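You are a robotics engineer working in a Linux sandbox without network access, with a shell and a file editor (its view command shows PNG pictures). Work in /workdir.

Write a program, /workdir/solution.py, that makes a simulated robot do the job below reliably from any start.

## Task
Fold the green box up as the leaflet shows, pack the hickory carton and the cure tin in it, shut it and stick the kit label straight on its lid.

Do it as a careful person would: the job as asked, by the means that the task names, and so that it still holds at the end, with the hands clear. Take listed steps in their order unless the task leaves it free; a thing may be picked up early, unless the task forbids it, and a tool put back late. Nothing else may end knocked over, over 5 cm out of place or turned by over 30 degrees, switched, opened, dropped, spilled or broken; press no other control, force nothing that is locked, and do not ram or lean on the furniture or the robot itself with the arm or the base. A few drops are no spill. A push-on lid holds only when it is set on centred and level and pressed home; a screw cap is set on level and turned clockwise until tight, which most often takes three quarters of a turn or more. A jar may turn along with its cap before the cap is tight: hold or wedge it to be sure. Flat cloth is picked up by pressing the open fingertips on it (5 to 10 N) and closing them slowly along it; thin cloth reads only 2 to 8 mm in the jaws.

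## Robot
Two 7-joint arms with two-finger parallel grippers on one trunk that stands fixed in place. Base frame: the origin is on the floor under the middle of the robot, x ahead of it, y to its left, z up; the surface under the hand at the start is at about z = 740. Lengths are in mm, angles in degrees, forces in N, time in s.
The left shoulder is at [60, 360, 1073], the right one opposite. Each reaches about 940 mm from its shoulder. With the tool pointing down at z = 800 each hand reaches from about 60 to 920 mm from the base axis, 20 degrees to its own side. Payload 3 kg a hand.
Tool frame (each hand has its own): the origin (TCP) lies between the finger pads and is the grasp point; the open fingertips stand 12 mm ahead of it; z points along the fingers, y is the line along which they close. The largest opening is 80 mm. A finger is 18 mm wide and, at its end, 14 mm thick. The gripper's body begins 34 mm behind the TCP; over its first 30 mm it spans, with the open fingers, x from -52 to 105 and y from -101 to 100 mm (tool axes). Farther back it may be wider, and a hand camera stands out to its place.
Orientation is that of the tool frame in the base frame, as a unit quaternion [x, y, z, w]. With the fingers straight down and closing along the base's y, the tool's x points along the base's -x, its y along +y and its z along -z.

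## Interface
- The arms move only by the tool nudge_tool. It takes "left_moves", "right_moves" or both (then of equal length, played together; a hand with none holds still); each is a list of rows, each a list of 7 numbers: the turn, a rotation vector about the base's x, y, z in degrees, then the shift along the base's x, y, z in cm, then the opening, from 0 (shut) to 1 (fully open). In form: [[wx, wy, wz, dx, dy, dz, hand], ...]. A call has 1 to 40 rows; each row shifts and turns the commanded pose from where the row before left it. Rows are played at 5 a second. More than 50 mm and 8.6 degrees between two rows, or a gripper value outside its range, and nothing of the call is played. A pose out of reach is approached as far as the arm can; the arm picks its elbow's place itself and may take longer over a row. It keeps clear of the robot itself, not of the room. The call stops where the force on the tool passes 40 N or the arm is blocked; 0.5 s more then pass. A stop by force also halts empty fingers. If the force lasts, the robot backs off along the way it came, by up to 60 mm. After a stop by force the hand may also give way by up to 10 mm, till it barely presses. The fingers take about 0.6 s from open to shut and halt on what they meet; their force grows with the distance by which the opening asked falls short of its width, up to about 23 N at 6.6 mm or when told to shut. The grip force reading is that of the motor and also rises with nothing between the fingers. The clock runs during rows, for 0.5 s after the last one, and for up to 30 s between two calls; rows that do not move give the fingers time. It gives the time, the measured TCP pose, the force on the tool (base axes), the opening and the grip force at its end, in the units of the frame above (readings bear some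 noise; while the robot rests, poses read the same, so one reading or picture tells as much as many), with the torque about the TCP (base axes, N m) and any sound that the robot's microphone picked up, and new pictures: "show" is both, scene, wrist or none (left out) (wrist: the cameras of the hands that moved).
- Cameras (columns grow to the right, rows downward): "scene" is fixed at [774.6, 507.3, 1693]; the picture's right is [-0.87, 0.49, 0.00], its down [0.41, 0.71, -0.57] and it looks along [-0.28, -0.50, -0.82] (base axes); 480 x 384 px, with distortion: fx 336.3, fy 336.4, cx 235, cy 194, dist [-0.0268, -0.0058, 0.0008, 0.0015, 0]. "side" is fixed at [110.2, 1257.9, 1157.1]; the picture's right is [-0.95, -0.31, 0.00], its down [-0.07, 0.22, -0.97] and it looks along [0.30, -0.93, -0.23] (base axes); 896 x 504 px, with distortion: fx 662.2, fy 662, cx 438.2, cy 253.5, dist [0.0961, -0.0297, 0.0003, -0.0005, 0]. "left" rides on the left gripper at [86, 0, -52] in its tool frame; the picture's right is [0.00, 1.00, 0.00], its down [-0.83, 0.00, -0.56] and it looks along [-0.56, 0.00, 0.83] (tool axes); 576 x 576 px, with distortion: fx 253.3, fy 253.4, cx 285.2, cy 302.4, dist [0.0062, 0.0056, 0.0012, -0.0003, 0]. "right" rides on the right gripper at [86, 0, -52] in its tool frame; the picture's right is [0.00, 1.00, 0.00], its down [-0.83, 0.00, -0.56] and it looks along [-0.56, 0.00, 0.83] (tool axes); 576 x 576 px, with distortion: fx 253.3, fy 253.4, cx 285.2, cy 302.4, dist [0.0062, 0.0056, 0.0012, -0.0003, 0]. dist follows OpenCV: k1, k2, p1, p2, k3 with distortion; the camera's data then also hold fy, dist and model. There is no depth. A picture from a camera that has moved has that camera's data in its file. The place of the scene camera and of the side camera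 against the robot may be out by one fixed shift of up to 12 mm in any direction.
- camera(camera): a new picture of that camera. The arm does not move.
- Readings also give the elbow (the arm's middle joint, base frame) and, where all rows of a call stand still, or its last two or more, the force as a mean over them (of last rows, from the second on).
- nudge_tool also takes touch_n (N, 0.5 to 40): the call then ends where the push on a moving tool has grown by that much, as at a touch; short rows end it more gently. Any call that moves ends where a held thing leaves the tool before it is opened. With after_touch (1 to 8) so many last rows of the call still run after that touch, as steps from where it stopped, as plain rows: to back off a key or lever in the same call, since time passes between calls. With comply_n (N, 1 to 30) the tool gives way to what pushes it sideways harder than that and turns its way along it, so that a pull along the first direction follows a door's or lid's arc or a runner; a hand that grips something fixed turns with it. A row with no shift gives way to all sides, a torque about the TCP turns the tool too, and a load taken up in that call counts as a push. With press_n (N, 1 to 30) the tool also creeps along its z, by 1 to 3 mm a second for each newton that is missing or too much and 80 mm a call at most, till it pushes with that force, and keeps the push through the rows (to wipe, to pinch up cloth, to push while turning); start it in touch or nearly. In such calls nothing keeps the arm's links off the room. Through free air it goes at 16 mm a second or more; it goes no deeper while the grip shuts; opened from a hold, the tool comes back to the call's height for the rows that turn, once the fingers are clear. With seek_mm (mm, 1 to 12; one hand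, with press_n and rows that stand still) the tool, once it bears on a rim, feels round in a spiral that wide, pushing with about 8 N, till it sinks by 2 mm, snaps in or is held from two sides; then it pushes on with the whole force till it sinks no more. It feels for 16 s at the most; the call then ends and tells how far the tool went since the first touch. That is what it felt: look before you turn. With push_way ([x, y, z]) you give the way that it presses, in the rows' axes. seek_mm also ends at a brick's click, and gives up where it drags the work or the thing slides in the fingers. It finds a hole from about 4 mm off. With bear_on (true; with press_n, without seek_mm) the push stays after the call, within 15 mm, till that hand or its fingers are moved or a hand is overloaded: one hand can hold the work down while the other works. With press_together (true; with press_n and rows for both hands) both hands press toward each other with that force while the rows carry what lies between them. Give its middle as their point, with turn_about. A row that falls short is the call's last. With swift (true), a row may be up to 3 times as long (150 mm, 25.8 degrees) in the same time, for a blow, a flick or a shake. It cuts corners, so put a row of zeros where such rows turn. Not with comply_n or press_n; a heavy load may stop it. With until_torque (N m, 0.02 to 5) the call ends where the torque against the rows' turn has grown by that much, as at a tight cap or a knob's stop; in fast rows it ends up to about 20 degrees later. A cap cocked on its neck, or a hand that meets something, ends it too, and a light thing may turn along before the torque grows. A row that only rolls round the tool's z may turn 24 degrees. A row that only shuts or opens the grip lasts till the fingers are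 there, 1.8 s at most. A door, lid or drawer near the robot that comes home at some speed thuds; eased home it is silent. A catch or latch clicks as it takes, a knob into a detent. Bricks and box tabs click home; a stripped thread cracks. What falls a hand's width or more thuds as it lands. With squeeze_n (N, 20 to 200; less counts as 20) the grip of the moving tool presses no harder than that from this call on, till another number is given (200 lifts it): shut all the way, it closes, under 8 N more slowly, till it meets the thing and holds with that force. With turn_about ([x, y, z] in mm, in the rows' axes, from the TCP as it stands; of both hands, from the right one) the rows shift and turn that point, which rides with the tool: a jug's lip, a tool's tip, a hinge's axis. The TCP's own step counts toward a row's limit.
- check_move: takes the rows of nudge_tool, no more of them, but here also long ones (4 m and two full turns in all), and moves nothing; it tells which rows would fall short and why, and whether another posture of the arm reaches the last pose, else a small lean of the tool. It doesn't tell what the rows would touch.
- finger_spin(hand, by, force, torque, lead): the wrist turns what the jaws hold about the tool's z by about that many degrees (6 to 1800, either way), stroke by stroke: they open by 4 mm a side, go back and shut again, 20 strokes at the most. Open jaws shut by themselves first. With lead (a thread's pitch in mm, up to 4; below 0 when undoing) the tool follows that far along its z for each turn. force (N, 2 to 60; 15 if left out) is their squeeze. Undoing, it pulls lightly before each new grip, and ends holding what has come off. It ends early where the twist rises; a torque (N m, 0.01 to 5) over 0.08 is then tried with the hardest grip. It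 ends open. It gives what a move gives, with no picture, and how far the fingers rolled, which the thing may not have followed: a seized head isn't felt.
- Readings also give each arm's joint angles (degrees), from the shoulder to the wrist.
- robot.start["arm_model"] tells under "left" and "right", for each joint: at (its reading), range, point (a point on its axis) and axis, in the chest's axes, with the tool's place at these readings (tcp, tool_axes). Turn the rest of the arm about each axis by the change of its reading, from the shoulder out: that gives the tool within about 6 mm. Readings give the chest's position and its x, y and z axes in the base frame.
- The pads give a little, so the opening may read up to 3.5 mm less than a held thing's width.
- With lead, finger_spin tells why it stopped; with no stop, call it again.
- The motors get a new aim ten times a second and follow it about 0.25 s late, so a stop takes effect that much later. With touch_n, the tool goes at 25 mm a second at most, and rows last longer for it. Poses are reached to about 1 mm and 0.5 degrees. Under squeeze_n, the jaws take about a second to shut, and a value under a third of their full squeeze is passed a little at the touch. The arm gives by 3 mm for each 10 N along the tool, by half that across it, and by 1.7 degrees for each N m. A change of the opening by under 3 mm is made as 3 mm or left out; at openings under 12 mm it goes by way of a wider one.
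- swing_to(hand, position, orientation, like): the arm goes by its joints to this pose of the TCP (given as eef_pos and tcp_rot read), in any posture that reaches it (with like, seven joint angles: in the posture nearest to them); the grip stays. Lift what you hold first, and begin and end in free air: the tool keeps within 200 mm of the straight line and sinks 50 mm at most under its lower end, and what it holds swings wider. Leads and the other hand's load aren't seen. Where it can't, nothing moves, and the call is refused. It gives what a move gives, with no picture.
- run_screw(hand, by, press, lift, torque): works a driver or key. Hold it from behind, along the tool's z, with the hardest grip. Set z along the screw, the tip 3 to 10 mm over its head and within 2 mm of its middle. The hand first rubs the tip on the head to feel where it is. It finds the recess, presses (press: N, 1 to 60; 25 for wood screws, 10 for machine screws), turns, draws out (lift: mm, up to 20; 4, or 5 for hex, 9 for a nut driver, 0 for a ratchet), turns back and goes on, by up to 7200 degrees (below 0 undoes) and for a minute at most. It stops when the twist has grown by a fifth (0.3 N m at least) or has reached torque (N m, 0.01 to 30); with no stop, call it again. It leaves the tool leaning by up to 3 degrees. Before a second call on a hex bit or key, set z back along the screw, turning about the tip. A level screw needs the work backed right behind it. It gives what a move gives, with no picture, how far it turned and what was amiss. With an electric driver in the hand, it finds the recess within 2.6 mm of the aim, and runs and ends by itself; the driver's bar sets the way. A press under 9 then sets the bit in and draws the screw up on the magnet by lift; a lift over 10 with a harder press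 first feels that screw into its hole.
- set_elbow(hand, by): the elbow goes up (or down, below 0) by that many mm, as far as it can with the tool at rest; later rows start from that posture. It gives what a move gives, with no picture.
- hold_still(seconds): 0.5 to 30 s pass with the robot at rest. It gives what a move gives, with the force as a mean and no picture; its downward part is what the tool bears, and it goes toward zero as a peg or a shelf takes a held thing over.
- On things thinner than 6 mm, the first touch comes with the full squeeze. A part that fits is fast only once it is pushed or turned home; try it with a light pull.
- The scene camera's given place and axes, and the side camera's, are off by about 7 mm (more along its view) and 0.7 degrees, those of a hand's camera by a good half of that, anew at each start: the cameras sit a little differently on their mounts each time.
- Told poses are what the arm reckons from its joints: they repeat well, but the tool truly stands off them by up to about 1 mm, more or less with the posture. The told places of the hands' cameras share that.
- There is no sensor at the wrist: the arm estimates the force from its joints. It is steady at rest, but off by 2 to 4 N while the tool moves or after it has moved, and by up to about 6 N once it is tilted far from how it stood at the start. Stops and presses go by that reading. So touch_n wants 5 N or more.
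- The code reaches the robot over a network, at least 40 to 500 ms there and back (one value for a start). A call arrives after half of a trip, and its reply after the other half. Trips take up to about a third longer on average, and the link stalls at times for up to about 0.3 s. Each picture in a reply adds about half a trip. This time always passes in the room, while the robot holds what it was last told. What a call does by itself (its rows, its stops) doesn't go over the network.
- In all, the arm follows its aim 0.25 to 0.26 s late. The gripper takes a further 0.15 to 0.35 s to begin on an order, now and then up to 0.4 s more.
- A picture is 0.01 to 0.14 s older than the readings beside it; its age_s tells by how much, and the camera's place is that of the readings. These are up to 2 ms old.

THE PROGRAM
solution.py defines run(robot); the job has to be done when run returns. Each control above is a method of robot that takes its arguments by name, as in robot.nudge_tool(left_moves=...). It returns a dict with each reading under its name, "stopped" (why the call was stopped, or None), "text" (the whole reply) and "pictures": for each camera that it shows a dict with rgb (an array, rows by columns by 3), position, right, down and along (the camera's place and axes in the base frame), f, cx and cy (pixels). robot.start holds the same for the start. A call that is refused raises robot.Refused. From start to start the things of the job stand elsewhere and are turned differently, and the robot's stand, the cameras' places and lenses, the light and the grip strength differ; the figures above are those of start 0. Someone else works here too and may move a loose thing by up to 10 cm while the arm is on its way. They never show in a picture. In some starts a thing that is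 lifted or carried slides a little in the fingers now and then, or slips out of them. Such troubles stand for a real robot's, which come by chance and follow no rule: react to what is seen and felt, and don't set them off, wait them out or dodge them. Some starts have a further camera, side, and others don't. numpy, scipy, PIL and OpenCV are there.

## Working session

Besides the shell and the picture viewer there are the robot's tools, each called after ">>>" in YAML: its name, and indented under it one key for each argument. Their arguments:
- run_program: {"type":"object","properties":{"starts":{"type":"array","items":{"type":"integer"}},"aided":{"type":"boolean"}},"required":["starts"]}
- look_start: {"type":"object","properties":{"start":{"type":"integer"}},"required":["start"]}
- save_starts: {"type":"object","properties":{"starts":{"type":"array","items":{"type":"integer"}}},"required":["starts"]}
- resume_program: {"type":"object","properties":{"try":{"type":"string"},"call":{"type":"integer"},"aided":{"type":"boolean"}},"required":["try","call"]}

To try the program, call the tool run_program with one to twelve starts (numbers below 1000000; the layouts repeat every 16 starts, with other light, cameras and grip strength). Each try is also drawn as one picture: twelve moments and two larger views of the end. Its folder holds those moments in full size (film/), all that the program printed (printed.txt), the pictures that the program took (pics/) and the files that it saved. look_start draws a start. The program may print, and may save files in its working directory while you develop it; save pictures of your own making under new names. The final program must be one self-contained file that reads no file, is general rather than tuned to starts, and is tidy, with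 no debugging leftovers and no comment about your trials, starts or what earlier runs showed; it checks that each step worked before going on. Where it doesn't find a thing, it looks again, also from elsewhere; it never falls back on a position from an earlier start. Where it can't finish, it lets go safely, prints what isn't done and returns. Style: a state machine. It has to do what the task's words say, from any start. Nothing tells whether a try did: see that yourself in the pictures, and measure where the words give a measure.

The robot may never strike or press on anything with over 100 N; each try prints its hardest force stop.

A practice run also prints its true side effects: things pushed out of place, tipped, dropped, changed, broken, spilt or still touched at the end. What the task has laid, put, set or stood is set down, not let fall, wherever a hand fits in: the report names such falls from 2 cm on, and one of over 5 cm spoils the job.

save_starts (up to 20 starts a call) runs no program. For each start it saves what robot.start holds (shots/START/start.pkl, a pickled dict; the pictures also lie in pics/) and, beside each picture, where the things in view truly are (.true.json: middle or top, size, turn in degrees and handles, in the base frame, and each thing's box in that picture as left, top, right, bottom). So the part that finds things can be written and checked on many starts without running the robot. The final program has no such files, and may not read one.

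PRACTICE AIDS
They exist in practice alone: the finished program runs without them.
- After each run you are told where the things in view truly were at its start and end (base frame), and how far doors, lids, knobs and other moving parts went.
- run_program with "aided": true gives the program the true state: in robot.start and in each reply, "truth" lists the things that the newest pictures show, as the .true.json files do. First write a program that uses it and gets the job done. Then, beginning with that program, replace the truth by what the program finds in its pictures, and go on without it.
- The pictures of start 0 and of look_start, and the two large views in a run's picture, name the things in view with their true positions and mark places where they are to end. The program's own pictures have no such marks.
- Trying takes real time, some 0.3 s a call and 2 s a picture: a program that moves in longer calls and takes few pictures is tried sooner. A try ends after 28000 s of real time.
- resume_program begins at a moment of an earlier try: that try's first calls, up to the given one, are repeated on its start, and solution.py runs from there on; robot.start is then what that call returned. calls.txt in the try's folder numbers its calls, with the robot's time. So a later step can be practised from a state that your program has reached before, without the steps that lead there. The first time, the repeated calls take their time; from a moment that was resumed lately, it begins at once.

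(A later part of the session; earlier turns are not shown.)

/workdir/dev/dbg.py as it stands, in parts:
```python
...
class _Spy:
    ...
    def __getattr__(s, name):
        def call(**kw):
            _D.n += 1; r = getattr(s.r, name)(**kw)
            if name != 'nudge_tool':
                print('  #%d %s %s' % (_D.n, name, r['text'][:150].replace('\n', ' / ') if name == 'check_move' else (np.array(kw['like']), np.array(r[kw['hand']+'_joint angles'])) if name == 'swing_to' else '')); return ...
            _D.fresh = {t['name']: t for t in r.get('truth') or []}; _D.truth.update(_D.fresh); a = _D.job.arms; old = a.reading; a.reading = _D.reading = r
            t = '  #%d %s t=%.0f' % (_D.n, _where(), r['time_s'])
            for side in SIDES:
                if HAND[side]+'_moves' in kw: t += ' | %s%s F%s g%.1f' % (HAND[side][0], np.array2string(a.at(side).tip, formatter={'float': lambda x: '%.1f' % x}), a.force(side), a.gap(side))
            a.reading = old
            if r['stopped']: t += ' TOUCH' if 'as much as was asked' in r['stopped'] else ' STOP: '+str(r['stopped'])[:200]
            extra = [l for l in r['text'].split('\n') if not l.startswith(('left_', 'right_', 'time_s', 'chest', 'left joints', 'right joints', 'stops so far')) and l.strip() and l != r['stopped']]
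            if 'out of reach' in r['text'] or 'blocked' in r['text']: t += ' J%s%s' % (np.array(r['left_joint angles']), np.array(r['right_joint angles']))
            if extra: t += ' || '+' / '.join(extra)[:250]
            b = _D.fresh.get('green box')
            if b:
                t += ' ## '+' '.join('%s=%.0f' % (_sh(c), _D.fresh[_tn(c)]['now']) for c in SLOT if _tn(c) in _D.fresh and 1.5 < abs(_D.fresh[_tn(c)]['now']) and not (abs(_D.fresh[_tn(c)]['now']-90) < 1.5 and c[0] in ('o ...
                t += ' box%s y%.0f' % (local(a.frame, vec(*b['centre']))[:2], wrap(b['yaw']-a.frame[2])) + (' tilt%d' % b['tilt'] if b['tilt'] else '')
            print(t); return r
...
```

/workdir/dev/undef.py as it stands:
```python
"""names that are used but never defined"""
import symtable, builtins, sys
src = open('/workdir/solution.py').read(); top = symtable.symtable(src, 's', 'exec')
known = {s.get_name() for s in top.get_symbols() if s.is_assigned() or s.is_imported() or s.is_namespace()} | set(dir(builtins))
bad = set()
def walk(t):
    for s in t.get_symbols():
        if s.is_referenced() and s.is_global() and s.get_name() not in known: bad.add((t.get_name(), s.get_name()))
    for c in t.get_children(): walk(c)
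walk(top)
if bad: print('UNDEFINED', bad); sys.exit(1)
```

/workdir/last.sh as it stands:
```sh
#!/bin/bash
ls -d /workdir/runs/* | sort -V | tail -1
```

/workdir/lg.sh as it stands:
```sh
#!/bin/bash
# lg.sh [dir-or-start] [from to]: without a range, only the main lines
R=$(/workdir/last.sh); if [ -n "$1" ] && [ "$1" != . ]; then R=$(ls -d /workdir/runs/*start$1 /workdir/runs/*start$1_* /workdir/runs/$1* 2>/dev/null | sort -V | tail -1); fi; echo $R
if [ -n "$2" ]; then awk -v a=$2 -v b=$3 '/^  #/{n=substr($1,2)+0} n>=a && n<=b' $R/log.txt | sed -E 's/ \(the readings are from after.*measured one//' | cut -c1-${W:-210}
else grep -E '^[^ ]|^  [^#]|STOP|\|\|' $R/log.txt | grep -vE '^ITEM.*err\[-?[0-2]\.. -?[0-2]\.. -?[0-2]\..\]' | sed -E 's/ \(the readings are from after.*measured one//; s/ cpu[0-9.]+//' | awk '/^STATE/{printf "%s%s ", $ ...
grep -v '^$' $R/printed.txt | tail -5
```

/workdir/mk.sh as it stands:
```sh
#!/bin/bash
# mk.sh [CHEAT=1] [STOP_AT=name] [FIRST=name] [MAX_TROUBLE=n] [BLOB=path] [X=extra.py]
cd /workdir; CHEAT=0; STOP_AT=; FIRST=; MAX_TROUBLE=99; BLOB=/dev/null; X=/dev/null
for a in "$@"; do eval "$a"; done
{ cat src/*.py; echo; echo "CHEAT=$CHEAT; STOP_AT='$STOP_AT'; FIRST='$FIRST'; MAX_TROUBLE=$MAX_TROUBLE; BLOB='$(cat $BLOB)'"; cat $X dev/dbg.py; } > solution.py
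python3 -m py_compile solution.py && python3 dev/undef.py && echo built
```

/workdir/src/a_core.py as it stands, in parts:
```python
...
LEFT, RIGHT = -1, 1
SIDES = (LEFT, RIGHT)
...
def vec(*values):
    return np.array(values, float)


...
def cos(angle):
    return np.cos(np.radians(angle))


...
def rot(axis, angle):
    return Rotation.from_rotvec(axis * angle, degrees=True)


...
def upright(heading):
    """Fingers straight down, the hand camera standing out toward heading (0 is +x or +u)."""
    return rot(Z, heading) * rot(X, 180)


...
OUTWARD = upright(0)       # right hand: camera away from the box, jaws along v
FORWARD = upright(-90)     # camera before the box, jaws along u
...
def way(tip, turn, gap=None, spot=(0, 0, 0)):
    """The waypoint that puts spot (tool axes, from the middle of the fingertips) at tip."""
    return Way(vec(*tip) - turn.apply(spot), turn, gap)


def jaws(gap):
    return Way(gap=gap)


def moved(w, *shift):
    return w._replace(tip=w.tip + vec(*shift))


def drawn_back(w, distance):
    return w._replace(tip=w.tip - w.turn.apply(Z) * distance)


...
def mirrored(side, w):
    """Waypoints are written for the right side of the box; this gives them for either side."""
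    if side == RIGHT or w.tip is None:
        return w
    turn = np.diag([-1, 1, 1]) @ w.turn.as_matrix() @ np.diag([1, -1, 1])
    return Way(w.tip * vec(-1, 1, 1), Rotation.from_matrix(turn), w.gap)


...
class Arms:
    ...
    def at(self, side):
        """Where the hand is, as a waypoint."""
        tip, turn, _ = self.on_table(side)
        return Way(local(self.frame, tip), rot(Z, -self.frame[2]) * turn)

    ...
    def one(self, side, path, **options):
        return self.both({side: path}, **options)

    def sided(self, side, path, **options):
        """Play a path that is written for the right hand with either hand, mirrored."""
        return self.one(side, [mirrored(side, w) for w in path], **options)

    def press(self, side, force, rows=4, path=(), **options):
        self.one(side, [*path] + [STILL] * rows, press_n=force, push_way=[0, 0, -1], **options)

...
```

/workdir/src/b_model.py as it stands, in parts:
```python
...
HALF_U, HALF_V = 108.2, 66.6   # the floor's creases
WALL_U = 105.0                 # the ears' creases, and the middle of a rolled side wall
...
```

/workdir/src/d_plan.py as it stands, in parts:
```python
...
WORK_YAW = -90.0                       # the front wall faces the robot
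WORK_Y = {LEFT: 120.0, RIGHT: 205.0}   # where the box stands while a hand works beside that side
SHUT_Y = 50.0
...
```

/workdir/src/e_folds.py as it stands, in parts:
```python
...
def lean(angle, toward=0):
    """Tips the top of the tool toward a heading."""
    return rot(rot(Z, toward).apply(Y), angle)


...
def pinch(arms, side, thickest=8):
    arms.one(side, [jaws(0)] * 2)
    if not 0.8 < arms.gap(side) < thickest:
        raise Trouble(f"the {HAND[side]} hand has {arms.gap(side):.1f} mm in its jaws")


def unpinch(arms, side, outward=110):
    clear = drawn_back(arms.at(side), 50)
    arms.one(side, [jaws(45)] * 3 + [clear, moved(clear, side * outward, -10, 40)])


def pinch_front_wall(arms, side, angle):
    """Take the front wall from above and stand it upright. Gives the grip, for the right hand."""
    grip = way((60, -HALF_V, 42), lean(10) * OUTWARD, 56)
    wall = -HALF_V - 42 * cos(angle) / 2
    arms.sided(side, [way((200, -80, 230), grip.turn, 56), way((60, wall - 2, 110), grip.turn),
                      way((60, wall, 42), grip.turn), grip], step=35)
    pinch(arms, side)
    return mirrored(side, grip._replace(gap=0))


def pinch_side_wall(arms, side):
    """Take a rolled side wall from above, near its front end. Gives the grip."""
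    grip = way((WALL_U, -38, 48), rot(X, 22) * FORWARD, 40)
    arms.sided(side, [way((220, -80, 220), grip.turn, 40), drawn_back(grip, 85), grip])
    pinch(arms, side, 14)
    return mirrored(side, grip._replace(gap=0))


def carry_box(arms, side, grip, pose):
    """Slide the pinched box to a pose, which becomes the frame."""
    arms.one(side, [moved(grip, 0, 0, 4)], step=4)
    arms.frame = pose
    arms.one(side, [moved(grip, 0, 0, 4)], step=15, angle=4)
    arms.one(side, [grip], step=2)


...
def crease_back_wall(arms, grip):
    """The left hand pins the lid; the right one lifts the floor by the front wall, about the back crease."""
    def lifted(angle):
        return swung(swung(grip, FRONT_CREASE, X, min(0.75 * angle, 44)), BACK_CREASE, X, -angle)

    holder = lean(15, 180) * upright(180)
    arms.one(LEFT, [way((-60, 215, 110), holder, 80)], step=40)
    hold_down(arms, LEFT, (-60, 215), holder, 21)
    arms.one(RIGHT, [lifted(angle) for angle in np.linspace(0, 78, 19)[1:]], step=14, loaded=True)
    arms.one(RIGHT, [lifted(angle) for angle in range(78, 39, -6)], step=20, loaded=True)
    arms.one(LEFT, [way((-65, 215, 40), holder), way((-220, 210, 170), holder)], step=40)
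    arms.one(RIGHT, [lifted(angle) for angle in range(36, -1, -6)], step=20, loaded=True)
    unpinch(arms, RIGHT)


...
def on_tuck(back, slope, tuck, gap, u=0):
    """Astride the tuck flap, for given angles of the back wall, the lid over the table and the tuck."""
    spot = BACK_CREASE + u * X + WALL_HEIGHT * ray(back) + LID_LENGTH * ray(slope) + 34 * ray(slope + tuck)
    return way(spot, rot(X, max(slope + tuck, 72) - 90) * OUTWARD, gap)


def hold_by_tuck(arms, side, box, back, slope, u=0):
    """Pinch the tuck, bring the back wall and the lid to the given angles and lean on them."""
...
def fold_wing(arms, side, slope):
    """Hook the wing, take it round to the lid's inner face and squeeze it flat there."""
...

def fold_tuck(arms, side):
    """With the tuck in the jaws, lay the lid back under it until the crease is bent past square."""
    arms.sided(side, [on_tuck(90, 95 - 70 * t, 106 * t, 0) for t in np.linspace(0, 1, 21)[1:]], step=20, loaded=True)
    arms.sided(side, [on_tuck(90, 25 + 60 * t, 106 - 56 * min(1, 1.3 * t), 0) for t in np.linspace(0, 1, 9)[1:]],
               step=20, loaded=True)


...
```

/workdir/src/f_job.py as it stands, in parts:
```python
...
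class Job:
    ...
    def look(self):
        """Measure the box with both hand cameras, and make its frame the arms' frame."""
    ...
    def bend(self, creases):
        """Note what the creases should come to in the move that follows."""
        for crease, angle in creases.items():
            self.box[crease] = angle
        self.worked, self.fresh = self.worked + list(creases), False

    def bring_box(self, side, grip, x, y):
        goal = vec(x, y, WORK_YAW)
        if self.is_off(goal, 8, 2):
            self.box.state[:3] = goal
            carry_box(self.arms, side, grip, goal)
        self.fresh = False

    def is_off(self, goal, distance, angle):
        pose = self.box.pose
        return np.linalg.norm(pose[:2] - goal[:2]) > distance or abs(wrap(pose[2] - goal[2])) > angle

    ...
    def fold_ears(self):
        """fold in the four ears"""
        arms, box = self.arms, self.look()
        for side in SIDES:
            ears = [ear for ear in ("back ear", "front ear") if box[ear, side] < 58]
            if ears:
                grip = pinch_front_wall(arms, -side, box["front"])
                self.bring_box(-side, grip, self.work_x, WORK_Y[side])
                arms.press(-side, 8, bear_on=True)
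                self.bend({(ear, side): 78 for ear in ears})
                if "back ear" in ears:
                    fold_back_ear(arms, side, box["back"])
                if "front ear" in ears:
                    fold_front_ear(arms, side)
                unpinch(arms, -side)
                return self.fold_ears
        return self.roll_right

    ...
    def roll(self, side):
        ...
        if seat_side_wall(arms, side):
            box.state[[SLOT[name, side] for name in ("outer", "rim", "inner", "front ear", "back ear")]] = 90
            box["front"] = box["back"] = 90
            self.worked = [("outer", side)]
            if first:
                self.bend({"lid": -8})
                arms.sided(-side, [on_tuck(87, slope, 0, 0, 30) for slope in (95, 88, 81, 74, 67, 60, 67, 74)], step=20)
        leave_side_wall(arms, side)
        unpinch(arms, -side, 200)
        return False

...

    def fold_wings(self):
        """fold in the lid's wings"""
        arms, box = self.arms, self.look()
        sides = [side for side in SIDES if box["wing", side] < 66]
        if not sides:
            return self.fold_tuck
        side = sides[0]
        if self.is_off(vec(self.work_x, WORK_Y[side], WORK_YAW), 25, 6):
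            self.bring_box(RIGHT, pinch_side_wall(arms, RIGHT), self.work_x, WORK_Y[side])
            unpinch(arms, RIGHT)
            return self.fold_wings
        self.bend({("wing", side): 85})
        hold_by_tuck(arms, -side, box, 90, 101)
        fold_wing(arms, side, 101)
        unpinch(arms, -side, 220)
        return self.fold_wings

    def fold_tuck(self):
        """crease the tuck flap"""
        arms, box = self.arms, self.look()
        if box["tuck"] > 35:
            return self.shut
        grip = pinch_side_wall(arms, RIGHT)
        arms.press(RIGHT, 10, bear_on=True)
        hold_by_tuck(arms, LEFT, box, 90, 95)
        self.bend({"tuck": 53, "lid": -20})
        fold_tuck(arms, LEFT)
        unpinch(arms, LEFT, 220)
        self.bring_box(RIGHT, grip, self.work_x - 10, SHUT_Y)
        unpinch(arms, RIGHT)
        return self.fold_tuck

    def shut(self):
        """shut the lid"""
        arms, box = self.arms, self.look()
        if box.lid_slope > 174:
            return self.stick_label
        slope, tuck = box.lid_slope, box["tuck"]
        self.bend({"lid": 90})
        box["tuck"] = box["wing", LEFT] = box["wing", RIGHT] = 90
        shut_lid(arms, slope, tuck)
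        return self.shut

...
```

>>> resume_program:
  try: "100_start13"
  call: 219
  aided: true

```text
start 13: the program ran to its end; ended at 742 s after 57 calls; force stops 0; side effects: none; picture: runs/101_start13/film.png
truly, at the start (base frame, mm): green box middle [557.0, 101.0, 741.0], turned -84.0 degrees; hickory carton middle [721.0, 413.0, 750.0], turned -80.0 degrees; green box inside top [561.0, 101.0, 743.0], turned -84.0 degrees; cure tin middle [501.0, 439.0, 750.0], turned 119.0 degrees; kit label middle [673.0, -256.0, 815.0], turned -63.0 degrees; green box right wall top middle [577.0, -75.0, 741.0], turned to 0.0 degrees (shut 90.0, open 0.0); green box right inner wall middle [581.0, -110.0, 741.0], turned to 0.0 degrees (shut 90.0, open 0.0); green box right outer wall middle [573.0, -40.0, 741.0], turned to 0.0 degrees (shut 90.0, open 0.0); green box right front ear middle [475.0, -44.0, 741.0], turned to -0.0 degrees (shut 90.0, open 0.0); green box right back ear middle [669.0, -23.0, 741.0], turned to 0.0 degrees (shut 90.0, open 0.0); label feeder middle [697.0, -245.0, 777.0], turned -63.0 degrees; green box front wall middle [459.0, 90.0, 741.0], turned to 0.0 degrees (shut 90.0, open 0.0); green box back wall middle [656.0, 111.0, 741.0], turned to -0.0 degrees (shut 90.0, open 0.0); green box left inner wall middle [534.0, 311.0, 741.0], turned to 0.0 degrees (shut 90.0, open 0.0); green box right lid wing middle [767.0, 2.0, 741.0], turned to 0.0 degrees (shut 90.0, open 0.0); green box left wall top middle [538.0, 276.0, 741.0], turned to 0.0 degrees (shut 90.0, open 0.0)
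truly, at the end (base frame, mm): green box middle [492.0, 50.0, 741.0], turned -90.0 degrees; hickory carton middle [493.0, 9.0, 753.0], turned 0.0 degrees; green box inside top [496.0, 50.0, 743.0], turned -90.0 degrees; cure tin middle [494.0, 91.0, 753.0], turned 179.0 degrees; kit label middle [673.0, -256.0, 815.0], turned -63.0 degrees; green box right lid wing middle [558.0, -47.0, 877.0], turned to 90.0 degrees (shut 90.0, open 0.0); green box right wall top middle [492.0, -55.0, 807.0], turned to 88.1 degrees (shut 90.0, open 0.0); green box right front ear middle [455.0, -55.0, 773.0], turned to 89.6 degrees (shut 90.0, open 0.0); green box right outer wall middle [492.0, -59.0, 774.0], turned to 89.6 degrees (shut 90.0, open 0.0); green box right inner wall middle [492.0, -52.0, 775.0], turned to 91.2 degrees (shut 90.0, open 0.0); green box right back ear middle [528.0, -55.0, 772.0], turned to 89.6 degrees (shut 90.0, open 0.0); green box tuck flap middle [588.0, 50.0, 953.0], turned to 52.1 degrees (shut 90.0, open 0.0); green box lid middle [580.0, 50.0, 867.0], turned to -21.3 degrees (shut 90.0, open 0.0); green box front wall middle [425.0, 50.0, 774.0], turned to 90.2 degrees (shut 90.0, open 0.0); green box left lid wing middle [558.0, 146.0, 877.0], turned to 91.5 degrees (shut 90.0, open 0.0); green box back wall middle [558.0, 50.0, 774.0], turned to 90.7 degrees (shut 90.0, open 0.0)
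truly, parts that move: green box right wall top turns from 90 (shut) to 0 (open) degrees: 0 at the start, 0 to 99.2 on the way, 88.1 at the end; green box right inner wall turns from 90 (shut) to 0 (open) degrees: 0 at the start, 0 to 104.8 on the way, 91.2 at the end; green box right outer wall turns from 90 (shut) to 0 (open) degrees: 0 at the start, 0 to 90.4 on the way, 89.6 at the end; green box right front ear turns from 90 (shut) to 0 (open) degrees: -0 at the start, -0 to 90 on the way, 89.6 at the end; green box right back ear turns from 90 (shut) to 0 (open) degrees: 0 at the start, 0 to 95.8 on the way, 89.6 at the end; green box front wall turns from 90 (shut) to 0 (open) degrees: 0 at the start, 0 to 90.6 on the way, 90.2 at the end; green box back wall turns from 90 (shut) to 0 (open) degrees: -0 at the start, -0 to 91.2 on the way, 90.7 at the end; green box left inner wall turns from 90 (shut) to 0 (open) degrees: 0 at the start, 0 to 106.7 on the way, 92.8 at the end
```

```bash
cd /workdir; W=150 ./lg.sh 13 | tail -22; W=200 ./lg.sh 13 258 400 | grep -v swing_to
```

```text
/workdir/runs/101_start13
fold_wings#219 LOOK #220 q=0.69 [502 120 -91] err[-0.3 0.1 0.4] F=90 B=88 lid=-3
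fold_wings#234 LOOK #235 q=0.81 [501 120 -91] err[-0.9 -0.4 0.3] F=90 B=92 tk=5(1)
fold_wings#243 LOOK #244 q=0.77 [502 205 -90] err[-1.1 -0.1 -0.3] F=90 B=91
fold_wings#258 LOOK #259 q=0.83 [503 205 -90] err[-1.2 0.2 0.0] F=90 B=91
fold_tuck#261 fold_tuck#275   #276 snap:1414 t=741 | l[-334.0 20.8 312.3] F[1 -0 2] g79.6 | r[214.7 -66.6 212.0] F[-2 1 2] g44.6 J[17 -7 -27 126 -164 
TROUBLE fold_tuck out of reach
END
FINISHED #276 t=741
/workdir/runs/101_start13
  #258 unpinch:1002 t=694 | l[-218.9 16.2 312.4] F[0 1 2] g45.6 ## lid=2 LT=86 Lw=92 RT=88 Rw=90 box[-0 2] y0
STATE fold_wings #258 t=694
  #259 snap:1414 t=696 | l[-250.2 20.7 360.8] F[1 0 1] g80.0 | r[249.9 19.9 360.2] F[-1 -1 0] g80.0 ## lid=2 LT=86 LI=93 Lw=92 RT=88 Rw=90 box[-0 2] y0
LOOK #259 q=0.83 [503 205 -90] cpu0.7 err[-1.2 0.2 0.0] F=90 B=91
STATE fold_tuck #261 t=700
  #262 pinch_side_wall:1018 t=706 | r[105.3 -38.4 48.3] F[-1 -1 3] g39.8 ## F=90 B=91 lid=2 LI=93 RT=88 Rw=90 box[0 1] y-0
  #263 pinch:995 t=707 | r[105.7 -38.3 47.9] F[-1 1 2] g9.6 ## F=90 B=91 lid=2 LI=93 RI=92 Rw=90 box[0 0] y-0
  #264 fold_tuck:1672 t=709 | r[105.4 -38.3 47.9] F[1 -0 11] g9.6 ## F=90 B=91 lid=2 LI=93 RI=92 Rw=90 box[0 0] y-0
  #265 hold_by_tuck:1236 t=713 | l[-0.2 56.1 230.5] F[4 1 1] g64.0 ## F=90 B=91 lid=2 Lw=92 RI=92 Rw=90 box[0 1] y-0
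  #266 pinch:995 t=715 | l[0.2 55.9 230.8] F[4 1 2] g2.8 ## F=90 B=91 lid=2 tk=2 Lw=92 RI=92 Rw=90 box[0 1] y-0
  #267 hold_by_tuck:1240 t=716 | l[0.5 53.2 230.7] F[5 2 4] g2.8 ## F=90 B=91 lid=4 Lw=92 RI=92 Rw=90 box[0 1] y-0
  #268 hold_by_tuck:1241 t=718 | l[0.5 53.4 230.7] F[3 1 7] g2.8 ## F=90 B=91 lid=4 Lw=92 RI=92 Rw=90 box[0 1] y-0
  #269 fold_tuck:1267 t=723 | l[0.2 162.7 146.7] F[3 2 6] g2.8 ## F=90 B=89 lid=-64 tk=107 Lw=92 RI=92 Rw=90 box[0 1] y-0
  #270 fold_tuck:1268 t=726 | l[-0.5 54.0 219.2] F[2 1 4] g2.8 ## F=90 B=91 lid=-7 tk=52 Lw=92 RI=92 Rw=90 box[0 0] y-0
  #271 unpinch:1002 t=730 | l[-220.5 7.0 291.9] F[2 0 -0] g44.6 ## F=90 B=91 lid=-21 LI=93 RI=92 Rw=90 box[0 0] y-0
  #272 carry_box:1025 t=731 | r[105.9 -37.9 48.2] F[-2 -0 1] g9.6 ## F=90 B=91 lid=-21 LI=93 RI=92 Rw=90 box[1 0] y-0
  #273 carry_box:1027 t=734 | r[104.3 -38.2 51.3] F[-3 1 -1] g9.6 ## F=90 B=91 lid=-21 LI=93 RT=88 RI=92 Rw=90 box[0 1] y0 tilt1
  #274 carry_box:1028 t=736 | r[105.1 -37.8 48.8] F[-2 1 0] g9.6 ## F=90 B=91 lid=-21 LI=93 RI=92 Rw=90 box[0 1] y0
  #275 unpinch:1002 t=739 | r[215.3 -66.7 135.0] F[-2 0 1] g44.6 ## F=90 B=91 lid=-21 tk=52 RT=88 Rw=90 box[0 2] y0
STATE fold_tuck #275 t=739
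  #276 snap:1414 t=741 | l[-334.0 20.8 312.3] F[1 -0 2] g79.6 | r[214.7 -66.6 212.0] F[-2 1 2] g44.6 J[17 -7 -27 126 -164 -33 67][21 -20 7 164 -26 18 52] || left hand out of reach, approached as far a
TROUBLE fold_tuck out of reach
END
FINISHED #276 t=741
```

```bash
cd /workdir; python3 - <<'E'
p='src/e_folds.py'; s=open(p).read()
s=s.replace("grip = way((WALL_U, -38, 48), rot(X, 22) * FORWARD, 40)","grip = way((WALL_U, -42, 48), rot(X, 14) * FORWARD, 40)")
open(p,'w').write(s)
p='src/f_job.py'; s=open(p).read()
old=s[s.index('''    def fold_wings(self):'''):s.index('''    def shut(self):''')]
new='''    def fold_wings(self):
        """fold in the lid's wings"""
        arms, box = self.arms, self.look()
        sides = [side for side in SIDES if box["wing", side] < 66]
        if not sides:
            return self.fold_tuck
        side = sides[0]
        if self.stands_at(WORK_Y[side]):
            self.bend({("wing", side): 85})
            hold_by_tuck(arms, -side, box, 90, 101)
            fold_wing(arms, side, 101)
            unpinch(arms, -side, 220)
        return self.fold_wings

    def fold_tuck(self):
        """crease the tuck flap"""
        arms, box = self.arms, self.look()
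        if box["tuck"] > 35:
            return self.shut
        if self.stands_at(SHUT_Y):
            pinch_side_wall(arms, LEFT)
            arms.press(LEFT, 10, bear_on=True)
            hold_by_tuck(arms, RIGHT, box, 90, 95, 15)
            self.bend({"tuck": 53, "lid": -20})
            fold_tuck(arms, RIGHT, 15)
            unpinch(arms, RIGHT, 220)
            unpinch(arms, LEFT)
        return self.fold_tuck

'''
s=s.replace(old,new)
s=s.replace('''    def is_off(self, goal''','''    def stands_at(self, y):
        """Whether the box, its walls rolled, stands at its working place. If not, it is taken there."""
        if not self.is_off(vec(self.work_x, y, WORK_YAW), 25, 6):
            return True
        self.bring_box(RIGHT, pinch_side_wall(self.arms, RIGHT), self.work_x, y)
        unpinch(self.arms, RIGHT)
        return False

    def is_off(self, goal''')
open(p,'w').write(s)
p='src/e_folds.py'; s=open(p).read()
s=s.replace("def fold_tuck(arms, side):","def fold_tuck(arms, side, u):")
s=s.replace("on_tuck(90, 95 - 70 * t, 106 * t, 0)","on_tuck(90, 95 - 70 * t, 106 * t, 0, u)")
s=s.replace("106 - 56 * min(1, 1.3 * t), 0)","106 - 56 * min(1, 1.3 * t), 0, u)")
open(p,'w').write(s)
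p='dev/dbg.py'; s=open(p).read()
s=s.replace("""            if 'out of reach' in r['text'] or 'blocked' in r['text']: t""","""            if 'out of reach' in r['text'] or 'blocked' in r['text'] or any(r[h+'_joint angles'][5] < 18 or r[h+'_joint angles'][3] > 160 or abs(r[h+'_joint angles'][2]) > 75 for h in ('left', 'right') if h+'_moves' in kw): t""")
open(p,'w').write(s)
E
./mk.sh CHEAT=1 MAX_TROUBLE=0 BLOB=runs/101_start13/state258.bin
```

```text
built
```

>>> resume_program:
  try: "101_start13"
  call: 258
  aided: true

```text
start 13: the program ran to its end; ended at 756 s after 22 calls; force stops 0; side effects: ck box flap is still touched; ck box left side is still touched; ck box left inner is still touched; picture: runs/102_start13/film.png
truly, at the start (base frame, mm): green box middle [557.0, 101.0, 741.0], turned -84.0 degrees; hickory carton middle [721.0, 413.0, 750.0], turned -80.0 degrees; green box inside top [561.0, 101.0, 743.0], turned -84.0 degrees; cure tin middle [501.0, 439.0, 750.0], turned 119.0 degrees; kit label middle [673.0, -256.0, 815.0], turned -63.0 degrees; green box right wall top middle [577.0, -75.0, 741.0], turned to 0.0 degrees (shut 90.0, open 0.0); green box right inner wall middle [581.0, -110.0, 741.0], turned to 0.0 degrees (shut 90.0, open 0.0); green box right outer wall middle [573.0, -40.0, 741.0], turned to 0.0 degrees (shut 90.0, open 0.0); green box right front ear middle [475.0, -44.0, 741.0], turned to -0.0 degrees (shut 90.0, open 0.0); green box right back ear middle [669.0, -23.0, 741.0], turned to 0.0 degrees (shut 90.0, open 0.0); label feeder middle [697.0, -245.0, 777.0], turned -63.0 degrees; green box front wall middle [459.0, 90.0, 741.0], turned to 0.0 degrees (shut 90.0, open 0.0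); green box back wall middle [656.0, 111.0, 741.0], turned to -0.0 degrees (shut 90.0, open 0.0); green box left inner wall middle [534.0, 311.0, 741.0], turned to 0.0 degrees (shut 90.0, open 0.0); green box right lid wing middle [767.0, 2.0, 741.0], turned to 0.0 degrees (shut 90.0, open 0.0); green box left wall top middle [538.0, 276.0, 741.0], turned to 0.0 degrees (shut 90.0, open 0.0)
truly, at the end (base frame, mm): green box middle [501.0, 49.0, 741.0], turned -90.0 degrees; hickory carton middle [502.0, 8.0, 753.0], turned 0.0 degrees; green box inside top [505.0, 49.0, 743.0], turned -90.0 degrees; cure tin middle [503.0, 91.0, 753.0], turned 179.0 degrees; kit label middle [673.0, -256.0, 815.0], turned -63.0 degrees; green box left wall top middle [501.0, 155.0, 807.0], turned to 87.1 degrees (shut 90.0, open 0.0); green box tuck flap middle [582.0, 49.0, 954.0], turned to 53.6 degrees (shut 90.0, open 0.0); green box left inner wall middle [501.0, 151.0, 775.0], turned to 93.3 degrees (shut 90.0, open 0.0); green box left outer wall middle [501.0, 158.0, 774.0], turned to 89.6 degrees (shut 90.0, open 0.0); green box left back ear middle [537.0, 154.0, 772.0], turned to 89.6 degrees (shut 90.0, open 0.0); green box front wall middle [434.0, 50.0, 774.0], turned to 90.2 degrees (shut 90.0, open 0.0); green box lid middle [583.0, 49.0, 869.0], turned to -16.6 degrees (shut 90.0, open 0.0); green box right lid wing middle [560.0, -48.0, 877.0], turned to 90.0 degrees (shut 90.0, open 0.0); green box left lid wing middle [560.0, 146.0, 877.0], turned to 91.5 degrees (shut 90.0, open 0.0); green box back wall middle [567.0, 49.0, 774.0], turned to 91.2 degrees (shut 90.0, open 0.0); green box right wall top middle [500.0, -56.0, 807.0], turned to 88.3 degrees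 (shut 90.0, open 0.0)
truly, parts that move: green box right wall top turns from 90 (shut) to 0 (open) degrees: 0 at the start, 0 to 89.2 on the way, 88.3 at the end; green box right inner wall turns from 90 (shut) to 0 (open) degrees: 0 at the start, 0 to 91.5 on the way, 91 at the end; green box right outer wall turns from 90 (shut) to 0 (open) degrees: 0 at the start, 0 to 89.9 on the way, 89.6 at the end; green box right front ear turns from 90 (shut) to 0 (open) degrees: -0 at the start, -0 to -0 on the way, -0 at the end; green box right back ear turns from 90 (shut) to 0 (open) degrees: 0 at the start, 0 to 0 on the way, 0 at the end; green box front wall turns from 90 (shut) to 0 (open) degrees: 0 at the start, 0 to 90.2 on the way, 90.2 at the end; green box back wall turns from 90 (shut) to 0 (open) degrees: -0 at the start, -0 to 91.2 on the way, 91.2 at the end; green box left inner wall turns from 90 (shut) to 0 (open) degrees: 0 at the start, 0 to 93.3 on the way, 93.3 at the end
```

```bash
cd /workdir; W=200 ./lg.sh 13 258 400 | grep -v swing_to
```

```text
/workdir/runs/102_start13
  #259 snap:1414 t=696 | l[-250.7 20.2 360.2] F[1 -0 1] g80.0 | r[249.2 20.1 360.1] F[-1 -1 0] g80.0 ## lid=2 LT=86 LI=93 Lw=92 RT=88 Rw=90 box[-0 2] y0
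LOOK #259 q=0.82 [503 205 -90] cpu0.7 err[-1.2 -0.4 0.1] F=90 B=90
STATE fold_tuck #261 t=700
  #262 pinch_side_wall:1018 t=706 | r[105.9 -42.0 47.5] F[-0 -0 2] g39.8 ## F=90 B=91 lid=2 LT=86 LI=93 RT=88 Rw=90 box[-0 1] y-0
  #263 pinch:995 t=707 | r[106.1 -42.1 47.3] F[-1 0 2] g9.6 ## F=90 B=91 lid=2 LT=86 LI=93 Rw=90 box[1 0] y-0
  #264 carry_box:1025 t=709 | r[104.3 -41.7 51.9] F[0 0 -2] g9.6 ## F=90 B=91 lid=2 LT=86 LI=93 RT=88 Rw=90 box[1 1] y-0 tilt1
  #265 carry_box:1027 t=712 | r[105.4 -42.3 52.4] F[-0 2 -1] g9.6 J[-30 5 14 106 18 75 -111][20 22 13 138 -58 14 87] ## F=90 B=91 lid=2 LT=86 LI=93 RT=88 RI=92 Rw=90 box[2 1] y0 tilt1
  #266 carry_box:1028 t=713 | r[104.7 -42.2 47.6] F[0 2 0] g9.6 J[-30 5 14 106 18 75 -111][20 23 12 138 -59 14 88] ## F=90 B=91 lid=2 LT=86 LI=93 RI=92 Rw=90 box[0 1] y0
  #267 unpinch:1002 t=717 | r[214.9 -64.3 135.5] F[-1 -0 1] g44.6 J[-30 5 14 106 18 75 -111][6 -3 20 159 -24 12 49] ## F=90 B=91 lid=2 LT=86 Lw=92 RT=88 Rw=90 box[0 1] y0
STATE fold_tuck #267 t=717
  #268 snap:1414 t=721 | l[-250.4 19.7 359.6] F[1 -0 1] g80.0 | r[250.3 20.0 360.8] F[-0 0 0] g79.6 ## lid=2 LT=86 LI=93 Lw=92 RT=88 Rw=90 box[0 1] y0
LOOK #268 q=0.84 [500 50 -90] cpu0.3 err[-0.6 0.2 -0.0] F=90 B=90
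  #271 pinch_side_wall:1018 t=731 | l[-104.5 -41.9 48.5] F[1 1 0] g40.0 J[-112 -23 153 149 54 0 -10][7 2 3 112 22 64 -89] ## F=90 B=91 lid=2 LT=86 LI=93 Lw=92 RT=88 box[0 1] y0
  #272 pinch:995 t=733 | l[-104.7 -42.0 48.4] F[1 0 2] g9.6 J[-112 -23 153 149 54 0 -10][7 2 3 112 22 64 -89] ## F=90 B=91 lid=2 LT=87 LI=93 Lw=92 RT=88 box[0 1] y0
  #273 fold_tuck:1678 t=735 | l[-104.7 -41.9 48.4] F[0 -1 10] g9.6 J[-113 -23 154 149 54 0 -11][7 2 3 112 22 64 -89] ## F=90 B=91 lid=2 LT=87 LI=93 Lw=92 RT=88 box[0 1] y0
  #274 hold_by_tuck:1236 t=738 | r[14.9 57.8 230.2] F[-2 0 1] g63.6 ## F=90 B=91 lid=2 LT=87 LI=93 Lw=92 RT=88 Rw=90 box[0 1] y0
  #275 pinch:995 t=740 | r[14.9 56.7 230.6] F[-1 -1 1] g2.8 ## F=90 B=91 lid=2 LT=87 LI=93 Lw=92 RT=88 Rw=90 box[0 1] y0
  #276 hold_by_tuck:1240 t=741 | r[14.7 53.6 230.3] F[-2 0 4] g2.8 ## F=90 B=91 lid=4 LT=87 LI=93 Lw=92 RT=88 Rw=90 box[0 1] y0
  #277 hold_by_tuck:1241 t=743 | r[14.7 53.6 230.3] F[-1 -0 7] g2.8 ## F=90 B=91 lid=4 LT=87 LI=93 Lw=92 RT=88 Rw=90 box[0 1] y0
  #278 fold_tuck:1267 t=748 | r[15.4 162.7 147.0] F[-3 5 8] g2.8 J[-113 -23 154 149 55 0 -11][44 34 -12 105 -67 18 7] ## F=90 B=89 lid=-64 tk=107 LT=87 LI=93 Lw=92 RT=88 Rw=90 box[0 1] y0
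  #279 fold_tuck:1268 t=753 | r[15.6 54.3 219.2] F[-0 4 8] g2.8 ## F=90 B=91 lid=-8 tk=53 LT=87 LI=93 Lw=92 RT=88 Rw=90 box[1 1] y0
  #280 unpinch:1002 t=756 | r[15.8 49.2 222.9] F[-2 2 3] g44.8 J[-113 -23 154 148 55 -0 -11][-20 30 69 124 -96 52 20] || right hand out of reach, approached as far as the arm can: row 4 (row 4: the ar
TROUBLE fold_tuck out of reach
END
FINISHED #280 t=756
```

```bash
cd /workdir; python3 - <<'E'
p='src/e_folds.py'; s=open(p).read()
old=s[s.index("def pinch_front_wall"):s.index("def carry_box")]
new='''def pinch_front_wall(arms, side, angle, u=60):
    """Take the front wall from above and stand it upright. Gives the grip."""
    grip = way((u, -HALF_V, 42), lean(10) * OUTWARD, 56)
    wall = -HALF_V - 42 * cos(angle) / 2
    arms.sided(side, [way((200, -100, 240), grip.turn, 56), way((u + 15, -100, 140), grip.turn),
                      way((u, wall - 2, 85), grip.turn), way((u, wall, 42), grip.turn), grip], step=35)
    pinch(arms, side)
    return mirrored(side, grip._replace(gap=0))


'''
s=s.replace(old,new)
s=s.replace('''def unpinch(arms, side, outward=110):
    clear = drawn_back(arms.at(side), 50)
    arms.one(side, [jaws(45)] * 3 + [clear, moved(clear, side * outward, -10, 40)])
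''','''def unpinch(arms, side, outward=150):
    clear = drawn_back(arms.at(side), 45)
    arms.one(side, [jaws(45)] * 3 + [clear, moved(clear, 0, -35, 15), moved(clear, side * outward, -35, 45)])
''')
open(p,'w').write(s)
p='src/f_job.py'; s=open(p).read()
s=s.replace('''        self.bring_box(RIGHT, pinch_side_wall(self.arms, RIGHT), self.work_x, y)
        unpinch(self.arms, RIGHT)
''','''        self.bring_box(RIGHT, pinch_front_wall(self.arms, RIGHT, 90, 36), self.work_x, y)
        unpinch(self.arms, RIGHT)
''')
s=s.replace('''        if self.stands_at(SHUT_Y):
            pinch_side_wall(arms, LEFT)
            arms.press(LEFT, 10, bear_on=True)
            hold_by_tuck(arms, RIGHT, box, 90, 95, 15)
            self.bend({"tuck": 53, "lid": -20})
            fold_tuck(arms, RIGHT, 15)
            unpinch(arms, RIGHT, 220)
''','''        if self.stands_at(WORK_Y[RIGHT]):
            grip = pinch_front_wall(arms, LEFT, 90, 36)
            arms.press(LEFT, 10, bear_on=True)
            hold_by_tuck(arms, RIGHT, box, 90, 88, 45)
            self.bend({"tuck": 53, "lid": -20})
            fold_tuck(arms, RIGHT, 45)
            unpinch(arms, RIGHT, 220)
            self.bring_box(LEFT, grip, self.work_x, SHUT_Y)
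''')
s=s.replace('''            return self.stick_label
        slope, tuck''','''            return self.stick_label
        if not self.stands_at(SHUT_Y):
            return self.shut
        slope, tuck''')
open(p,'w').write(s)
p='src/e_folds.py'; s=open(p).read()
s=s.replace("on_tuck(90, 95 - 70 * t, 106 * t, 0, u)","on_tuck(90, 88 - 66 * t, 106 * t, 0, u)")
s=s.replace("on_tuck(90, 25 + 60 * t, 106 - 56 * min(1, 1.3 * t), 0, u)","on_tuck(90, 22 + 55 * t, 106 - 56 * min(1, 1.3 * t), 0, u)")
open(p,'w').write(s)
E
./mk.sh CHEAT=1 MAX_TROUBLE=0 BLOB=runs/101_start13/state234.bin
```

```text
built
```

>>> resume_program:
  try: "101_start13"
  call: 234
  aided: true

```text
start 13: the program ran to its end; ended at 727 s after 37 calls; force stops 0; side effects: ck box front is still touched; picture: runs/103_start13/film.png
truly, at the start (base frame, mm): green box middle [557.0, 101.0, 741.0], turned -84.0 degrees; hickory carton middle [721.0, 413.0, 750.0], turned -80.0 degrees; green box inside top [561.0, 101.0, 743.0], turned -84.0 degrees; cure tin middle [501.0, 439.0, 750.0], turned 119.0 degrees; kit label middle [673.0, -256.0, 815.0], turned -63.0 degrees; green box right wall top middle [577.0, -75.0, 741.0], turned to 0.0 degrees (shut 90.0, open 0.0); green box right inner wall middle [581.0, -110.0, 741.0], turned to 0.0 degrees (shut 90.0, open 0.0); green box right outer wall middle [573.0, -40.0, 741.0], turned to 0.0 degrees (shut 90.0, open 0.0); green box right front ear middle [475.0, -44.0, 741.0], turned to -0.0 degrees (shut 90.0, open 0.0); green box right back ear middle [669.0, -23.0, 741.0], turned to 0.0 degrees (shut 90.0, open 0.0); label feeder middle [697.0, -245.0, 777.0], turned -63.0 degrees; green box front wall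 middle [459.0, 90.0, 741.0], turned to 0.0 degrees (shut 90.0, open 0.0); green box back wall middle [656.0, 111.0, 741.0], turned to -0.0 degrees (shut 90.0, open 0.0); green box left inner wall middle [534.0, 311.0, 741.0], turned to 0.0 degrees (shut 90.0, open 0.0); green box right lid wing middle [767.0, 2.0, 741.0], turned to 0.0 degrees (shut 90.0, open 0.0); green box left wall top middle [538.0, 276.0, 741.0], turned to 0.0 degrees (shut 90.0, open 0.0)
truly, at the end (base frame, mm): green box middle [499.0, 205.0, 741.0], turned -90.0 degrees; hickory carton middle [501.0, 164.0, 753.0], turned 0.0 degrees; green box inside top [503.0, 205.0, 743.0], turned -90.0 degrees; cure tin middle [502.0, 247.0, 753.0], turned 179.0 degrees; kit label middle [673.0, -256.0, 815.0], turned -63.0 degrees; green box front wall middle [433.0, 205.0, 774.0], turned to 89.9 degrees (shut 90.0, open 0.0); green box tuck flap middle [604.0, 205.0, 950.0], turned to 52.2 degrees (shut 90.0, open 0.0); green box left inner wall middle [499.0, 307.0, 775.0], turned to 92.8 degrees (shut 90.0, open 0.0); green box left wall top middle [499.0, 311.0, 807.0], turned to 86.5 degrees (shut 90.0, open 0.0); green box left outer wall middle [499.0, 314.0, 774.0], turned to 89.6 degrees (shut 90.0, open 0.0); green box left back ear middle [535.0, 311.0, 772.0], turned to 89.6 degrees (shut 90.0, open 0.0); green box right lid wing middle [570.0, 109.0, 877.0], turned to 92.1 degrees (shut 90.0, open 0.0); green box back wall middle [565.0, 205.0, 774.0], turned to 91.1 degrees (shut 90.0, open 0.0); green box lid middle [591.0, 205.0, 866.0], turned to -25.4 degrees (shut 90.0, open 0.0); green box right inner wall middle [500.0, 104.0, 775.0], turned to 90.3 degrees (shut 90.0, open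 0.0); green box right wall top middle [500.0, 100.0, 807.0], turned to 89.1 degrees (shut 90.0, open 0.0)
truly, parts that move: green box right wall top turns from 90 (shut) to 0 (open) degrees: 0 at the start, 0 to 89.1 on the way, 89.1 at the end; green box right inner wall turns from 90 (shut) to 0 (open) degrees: 0 at the start, 0 to 90.3 on the way, 90.3 at the end; green box right outer wall turns from 90 (shut) to 0 (open) degrees: 0 at the start, 0 to 89.6 on the way, 89.6 at the end; green box right front ear turns from 90 (shut) to 0 (open) degrees: -0 at the start, -0 to 89.6 on the way, 89.6 at the end; green box right back ear turns from 90 (shut) to 0 (open) degrees: 0 at the start, 0 to 0 on the way, 0 at the end; green box front wall turns from 90 (shut) to 0 (open) degrees: 0 at the start, 0 to 90.2 on the way, 89.9 at the end; green box back wall turns from 90 (shut) to 0 (open) degrees: -0 at the start, -0 to 91.2 on the way, 91.1 at the end; green box left inner wall turns from 90 (shut) to 0 (open) degrees: 0 at the start, 0 to 92.8 on the way, 92.8 at the end
```

```bash
cd /workdir; W=200 ./lg.sh 13 237 400 | grep -v swing_to | grep -v fold_wing: | sed -E 's/ (LT|LI|RT|RI)=[0-9]+//g'
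```

```text
/workdir/runs/103_start13
  #238 pinch_front_wall:1009 t=642 | r[35.8 -68.0 41.2] F[0 -1 1] g56.0 J[-13 2 5 111 21 72 -105][29 32 18 125 -10 17 -36] ## F=90 B=91 lid=2 box[-0 1] y-0
  #239 pinch:995 t=643 | r[35.9 -67.7 41.4] F[0 -1 0] g2.8 J[-13 2 5 111 21 72 -105][29 32 18 125 -10 17 -36] ## F=90 B=91 lid=2 box[-0 -1] y-0
  #240 carry_box:1017 t=644 | r[35.5 -65.9 45.5] F[-1 -0 -1] g2.8 J[-13 2 5 111 21 72 -105][28 32 19 125 -9 18 -37] ## F=89 B=91 lid=2 box[-1 0] y1 tilt2
  #241 carry_box:1019 t=647 | r[36.4 -67.5 46.0] F[-1 -1 -2] g2.8 ## F=88 B=91 lid=2 box[-0 -2] y0 tilt2
  #242 carry_box:1020 t=648 | r[36.1 -66.0 43.3] F[-1 -1 -2] g2.8 ## F=89 B=91 lid=2 box[0 0] y0 tilt1
  #243 unpinch:1002 t=652 | r[194.4 -101.5 131.5] F[-1 -0 0] g44.8 ## F=90 B=91 Lw=92 box[0 1] y0
STATE fold_wings #243 t=652
  #244 snap:1406 t=655 | l[-249.5 19.9 360.5] F[0 0 1] g79.6 | r[250.0 20.2 360.3] F[-0 -0 1] g80.0 ## Lw=92 box[0 1] y0
LOOK #244 q=0.76 [500 205 -90] cpu0.3 err[-1.1 -0.1 0.1] F=89 B=91
  #247 hold_by_tuck:1228 t=663 | l[0.8 58.6 230.2] F[-0 3 2] g63.6 ## B=91 Lw=92 box[-0 1] y-0
  #248 pinch:995 t=666 | l[0.3 59.6 230.4] F[1 2 1] g2.8 ## B=91 Lw=92 box[-0 1] y-0
  #249 hold_by_tuck:1232 t=667 | l[0.4 36.1 227.9] F[2 2 2] g2.8 ## F=90 B=91 lid=9 Lw=92 box[-0 1] y-0
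  #250 hold_by_tuck:1233 t=669 | l[0.4 35.7 227.8] F[-0 1 7] g2.8 ## F=90 B=91 lid=9 Lw=92 box[-0 1] y-0
  #258 unpinch:1002 t=693 | l[-219.8 -8.5 314.8] F[1 1 2] g44.8 ## lid=2 Lw=92 Rw=92 box[-0 1] y-0
STATE fold_wings #258 t=693
  #259 snap:1406 t=695 | l[-250.3 20.4 360.0] F[2 -0 0] g80.0 | r[249.4 19.8 360.4] F[-1 -1 -0] g79.6 ## lid=2 Lw=92 Rw=92 box[-0 1] y0
LOOK #259 q=0.83 [500 205 -90] cpu0.6 err[-1.1 -0.2 0.3] F=90 B=91 Rw=94
STATE fold_tuck #261 t=700
  #262 pinch_front_wall:1009 t=704 | l[-36.1 -67.0 42.3] F[2 0 3] g56.0 J[-12 14 28 157 22 8 -96][6 10 20 103 17 59 -72] ## F=90 B=91 lid=2 Lw=92 box[-0 1] y-0
  #263 pinch:995 t=706 | l[-36.5 -67.1 42.2] F[2 1 2] g2.8 J[-11 14 28 157 22 8 -96][6 10 20 103 17 59 -72] ## F=90 B=91 lid=2 Lw=92 box[-1 0] y-0
  #264 fold_tuck:1670 t=708 | l[-36.5 -67.0 42.2] F[2 -1 9] g2.8 J[-11 14 28 157 22 8 -96][6 10 20 103 17 59 -72] ## F=90 B=91 lid=2 Lw=92 box[-0 -1] y-0
  #265 hold_by_tuck:1228 t=711 | r[44.9 56.8 229.6] F[-2 -0 0] g63.6 ## F=90 B=91 lid=2 Lw=92 Rw=92 box[-0 -1] y-0
  #266 pinch:995 t=713 | r[45.3 56.3 229.9] F[-2 -0 1] g2.8 ## F=90 B=91 lid=2 Lw=92 Rw=92 box[-0 -1] y-0
  #267 hold_by_tuck:1232 t=714 | r[44.9 72.1 229.9] F[-1 -1 2] g2.8 ## F=90 B=90 lid=-2 Lw=92 Rw=92 box[-1 0] y-0
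  #268 hold_by_tuck:1233 t=716 | r[44.8 73.1 230.1] F[-1 -0 8] g2.8 ## F=90 B=90 lid=-3 Lw=92 Rw=92 box[-1 0] y-0
  #269 fold_tuck:1259 t=721 | r[45.1 166.3 140.9] F[-1 5 7] g2.8 ## F=90 B=89 lid=-68 tk=107 Lw=92 Rw=92 box[-1 0] y-0
  #270 fold_tuck:1260 t=724 | r[45.2 74.7 218.7] F[-2 3 6] g2.8 ## F=90 B=91 lid=-15 tk=53 Rw=92 box[-0 -1] y-0
  #271 unpinch:1002 t=727 | r[45.4 54.9 241.7] F[-2 2 3] g44.6 J[-12 15 28 157 22 7 -96][47 25 4 103 -51 38 -3] || right hand out of reach, approached as far as the arm can: row 5 (row 5: the arm woul
TROUBLE fold_tuck out of reach
END
FINISHED #271 t=727
```

```bash
cd /workdir; python3 - <<'E'
p='src/e_folds.py'; s=open(p).read()
old=s[s.index("def unpinch"):s.index("def pinch_front_wall")]
new='''def unpinch(arms, side, *shifts):
    """Open the jaws, draw the hand back and then shift it, with u counted toward its own side."""
    clear = drawn_back(arms.at(side), 45)
    arms.one(side, [jaws(45)] * 3 + [clear] + [moved(clear, side * u, v, z) for u, v, z in shifts])


def leave_front_wall(arms, side):
    unpinch(arms, side, (0, -35, 15), (150, -35, 45))


def leave_tuck(arms, side):
    unpinch(arms, side, (200, 0, 40))


'''
s=s.replace(old,new)
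s=s.replace("    unpinch(arms, RIGHT)\n","    leave_front_wall(arms, RIGHT)\n")
s=s.replace("on_tuck(90, 22 + 55 * t,","on_tuck(90, 22 + 43 * t,")
open(p,'w').write(s)
p='src/f_job.py'; s=open(p).read()
s=s.replace("unpinch(arms, -side, 220)","leave_tuck(arms, -side)").replace("unpinch(arms, RIGHT, 220)","leave_tuck(arms, RIGHT)")
s=s.replace("unpinch(arms, -side, 200)","(leave_tuck if first else leave_front_wall)(arms, -side)")
s=s.replace("unpinch(arms, -side)","leave_front_wall(arms, -side)").replace("unpinch(arms, LEFT)","leave_front_wall(arms, LEFT)").replace("unpinch(self.arms, RIGHT)","leave_front_wall(self.arms, RIGHT)")
open(p,'w').write(s)
E
grep -n unpinch src/*.py; ./mk.sh CHEAT=1 MAX_TROUBLE=0 BLOB=runs/103_start13/state261.bin
```

```text
src/e_folds.py:36:def unpinch(arms, side, *shifts):
src/e_folds.py:43:    unpinch(arms, side, (0, -35, 15), (150, -35, 45))
src/e_folds.py:47:    unpinch(arms, side, (200, 0, 40))
built
```

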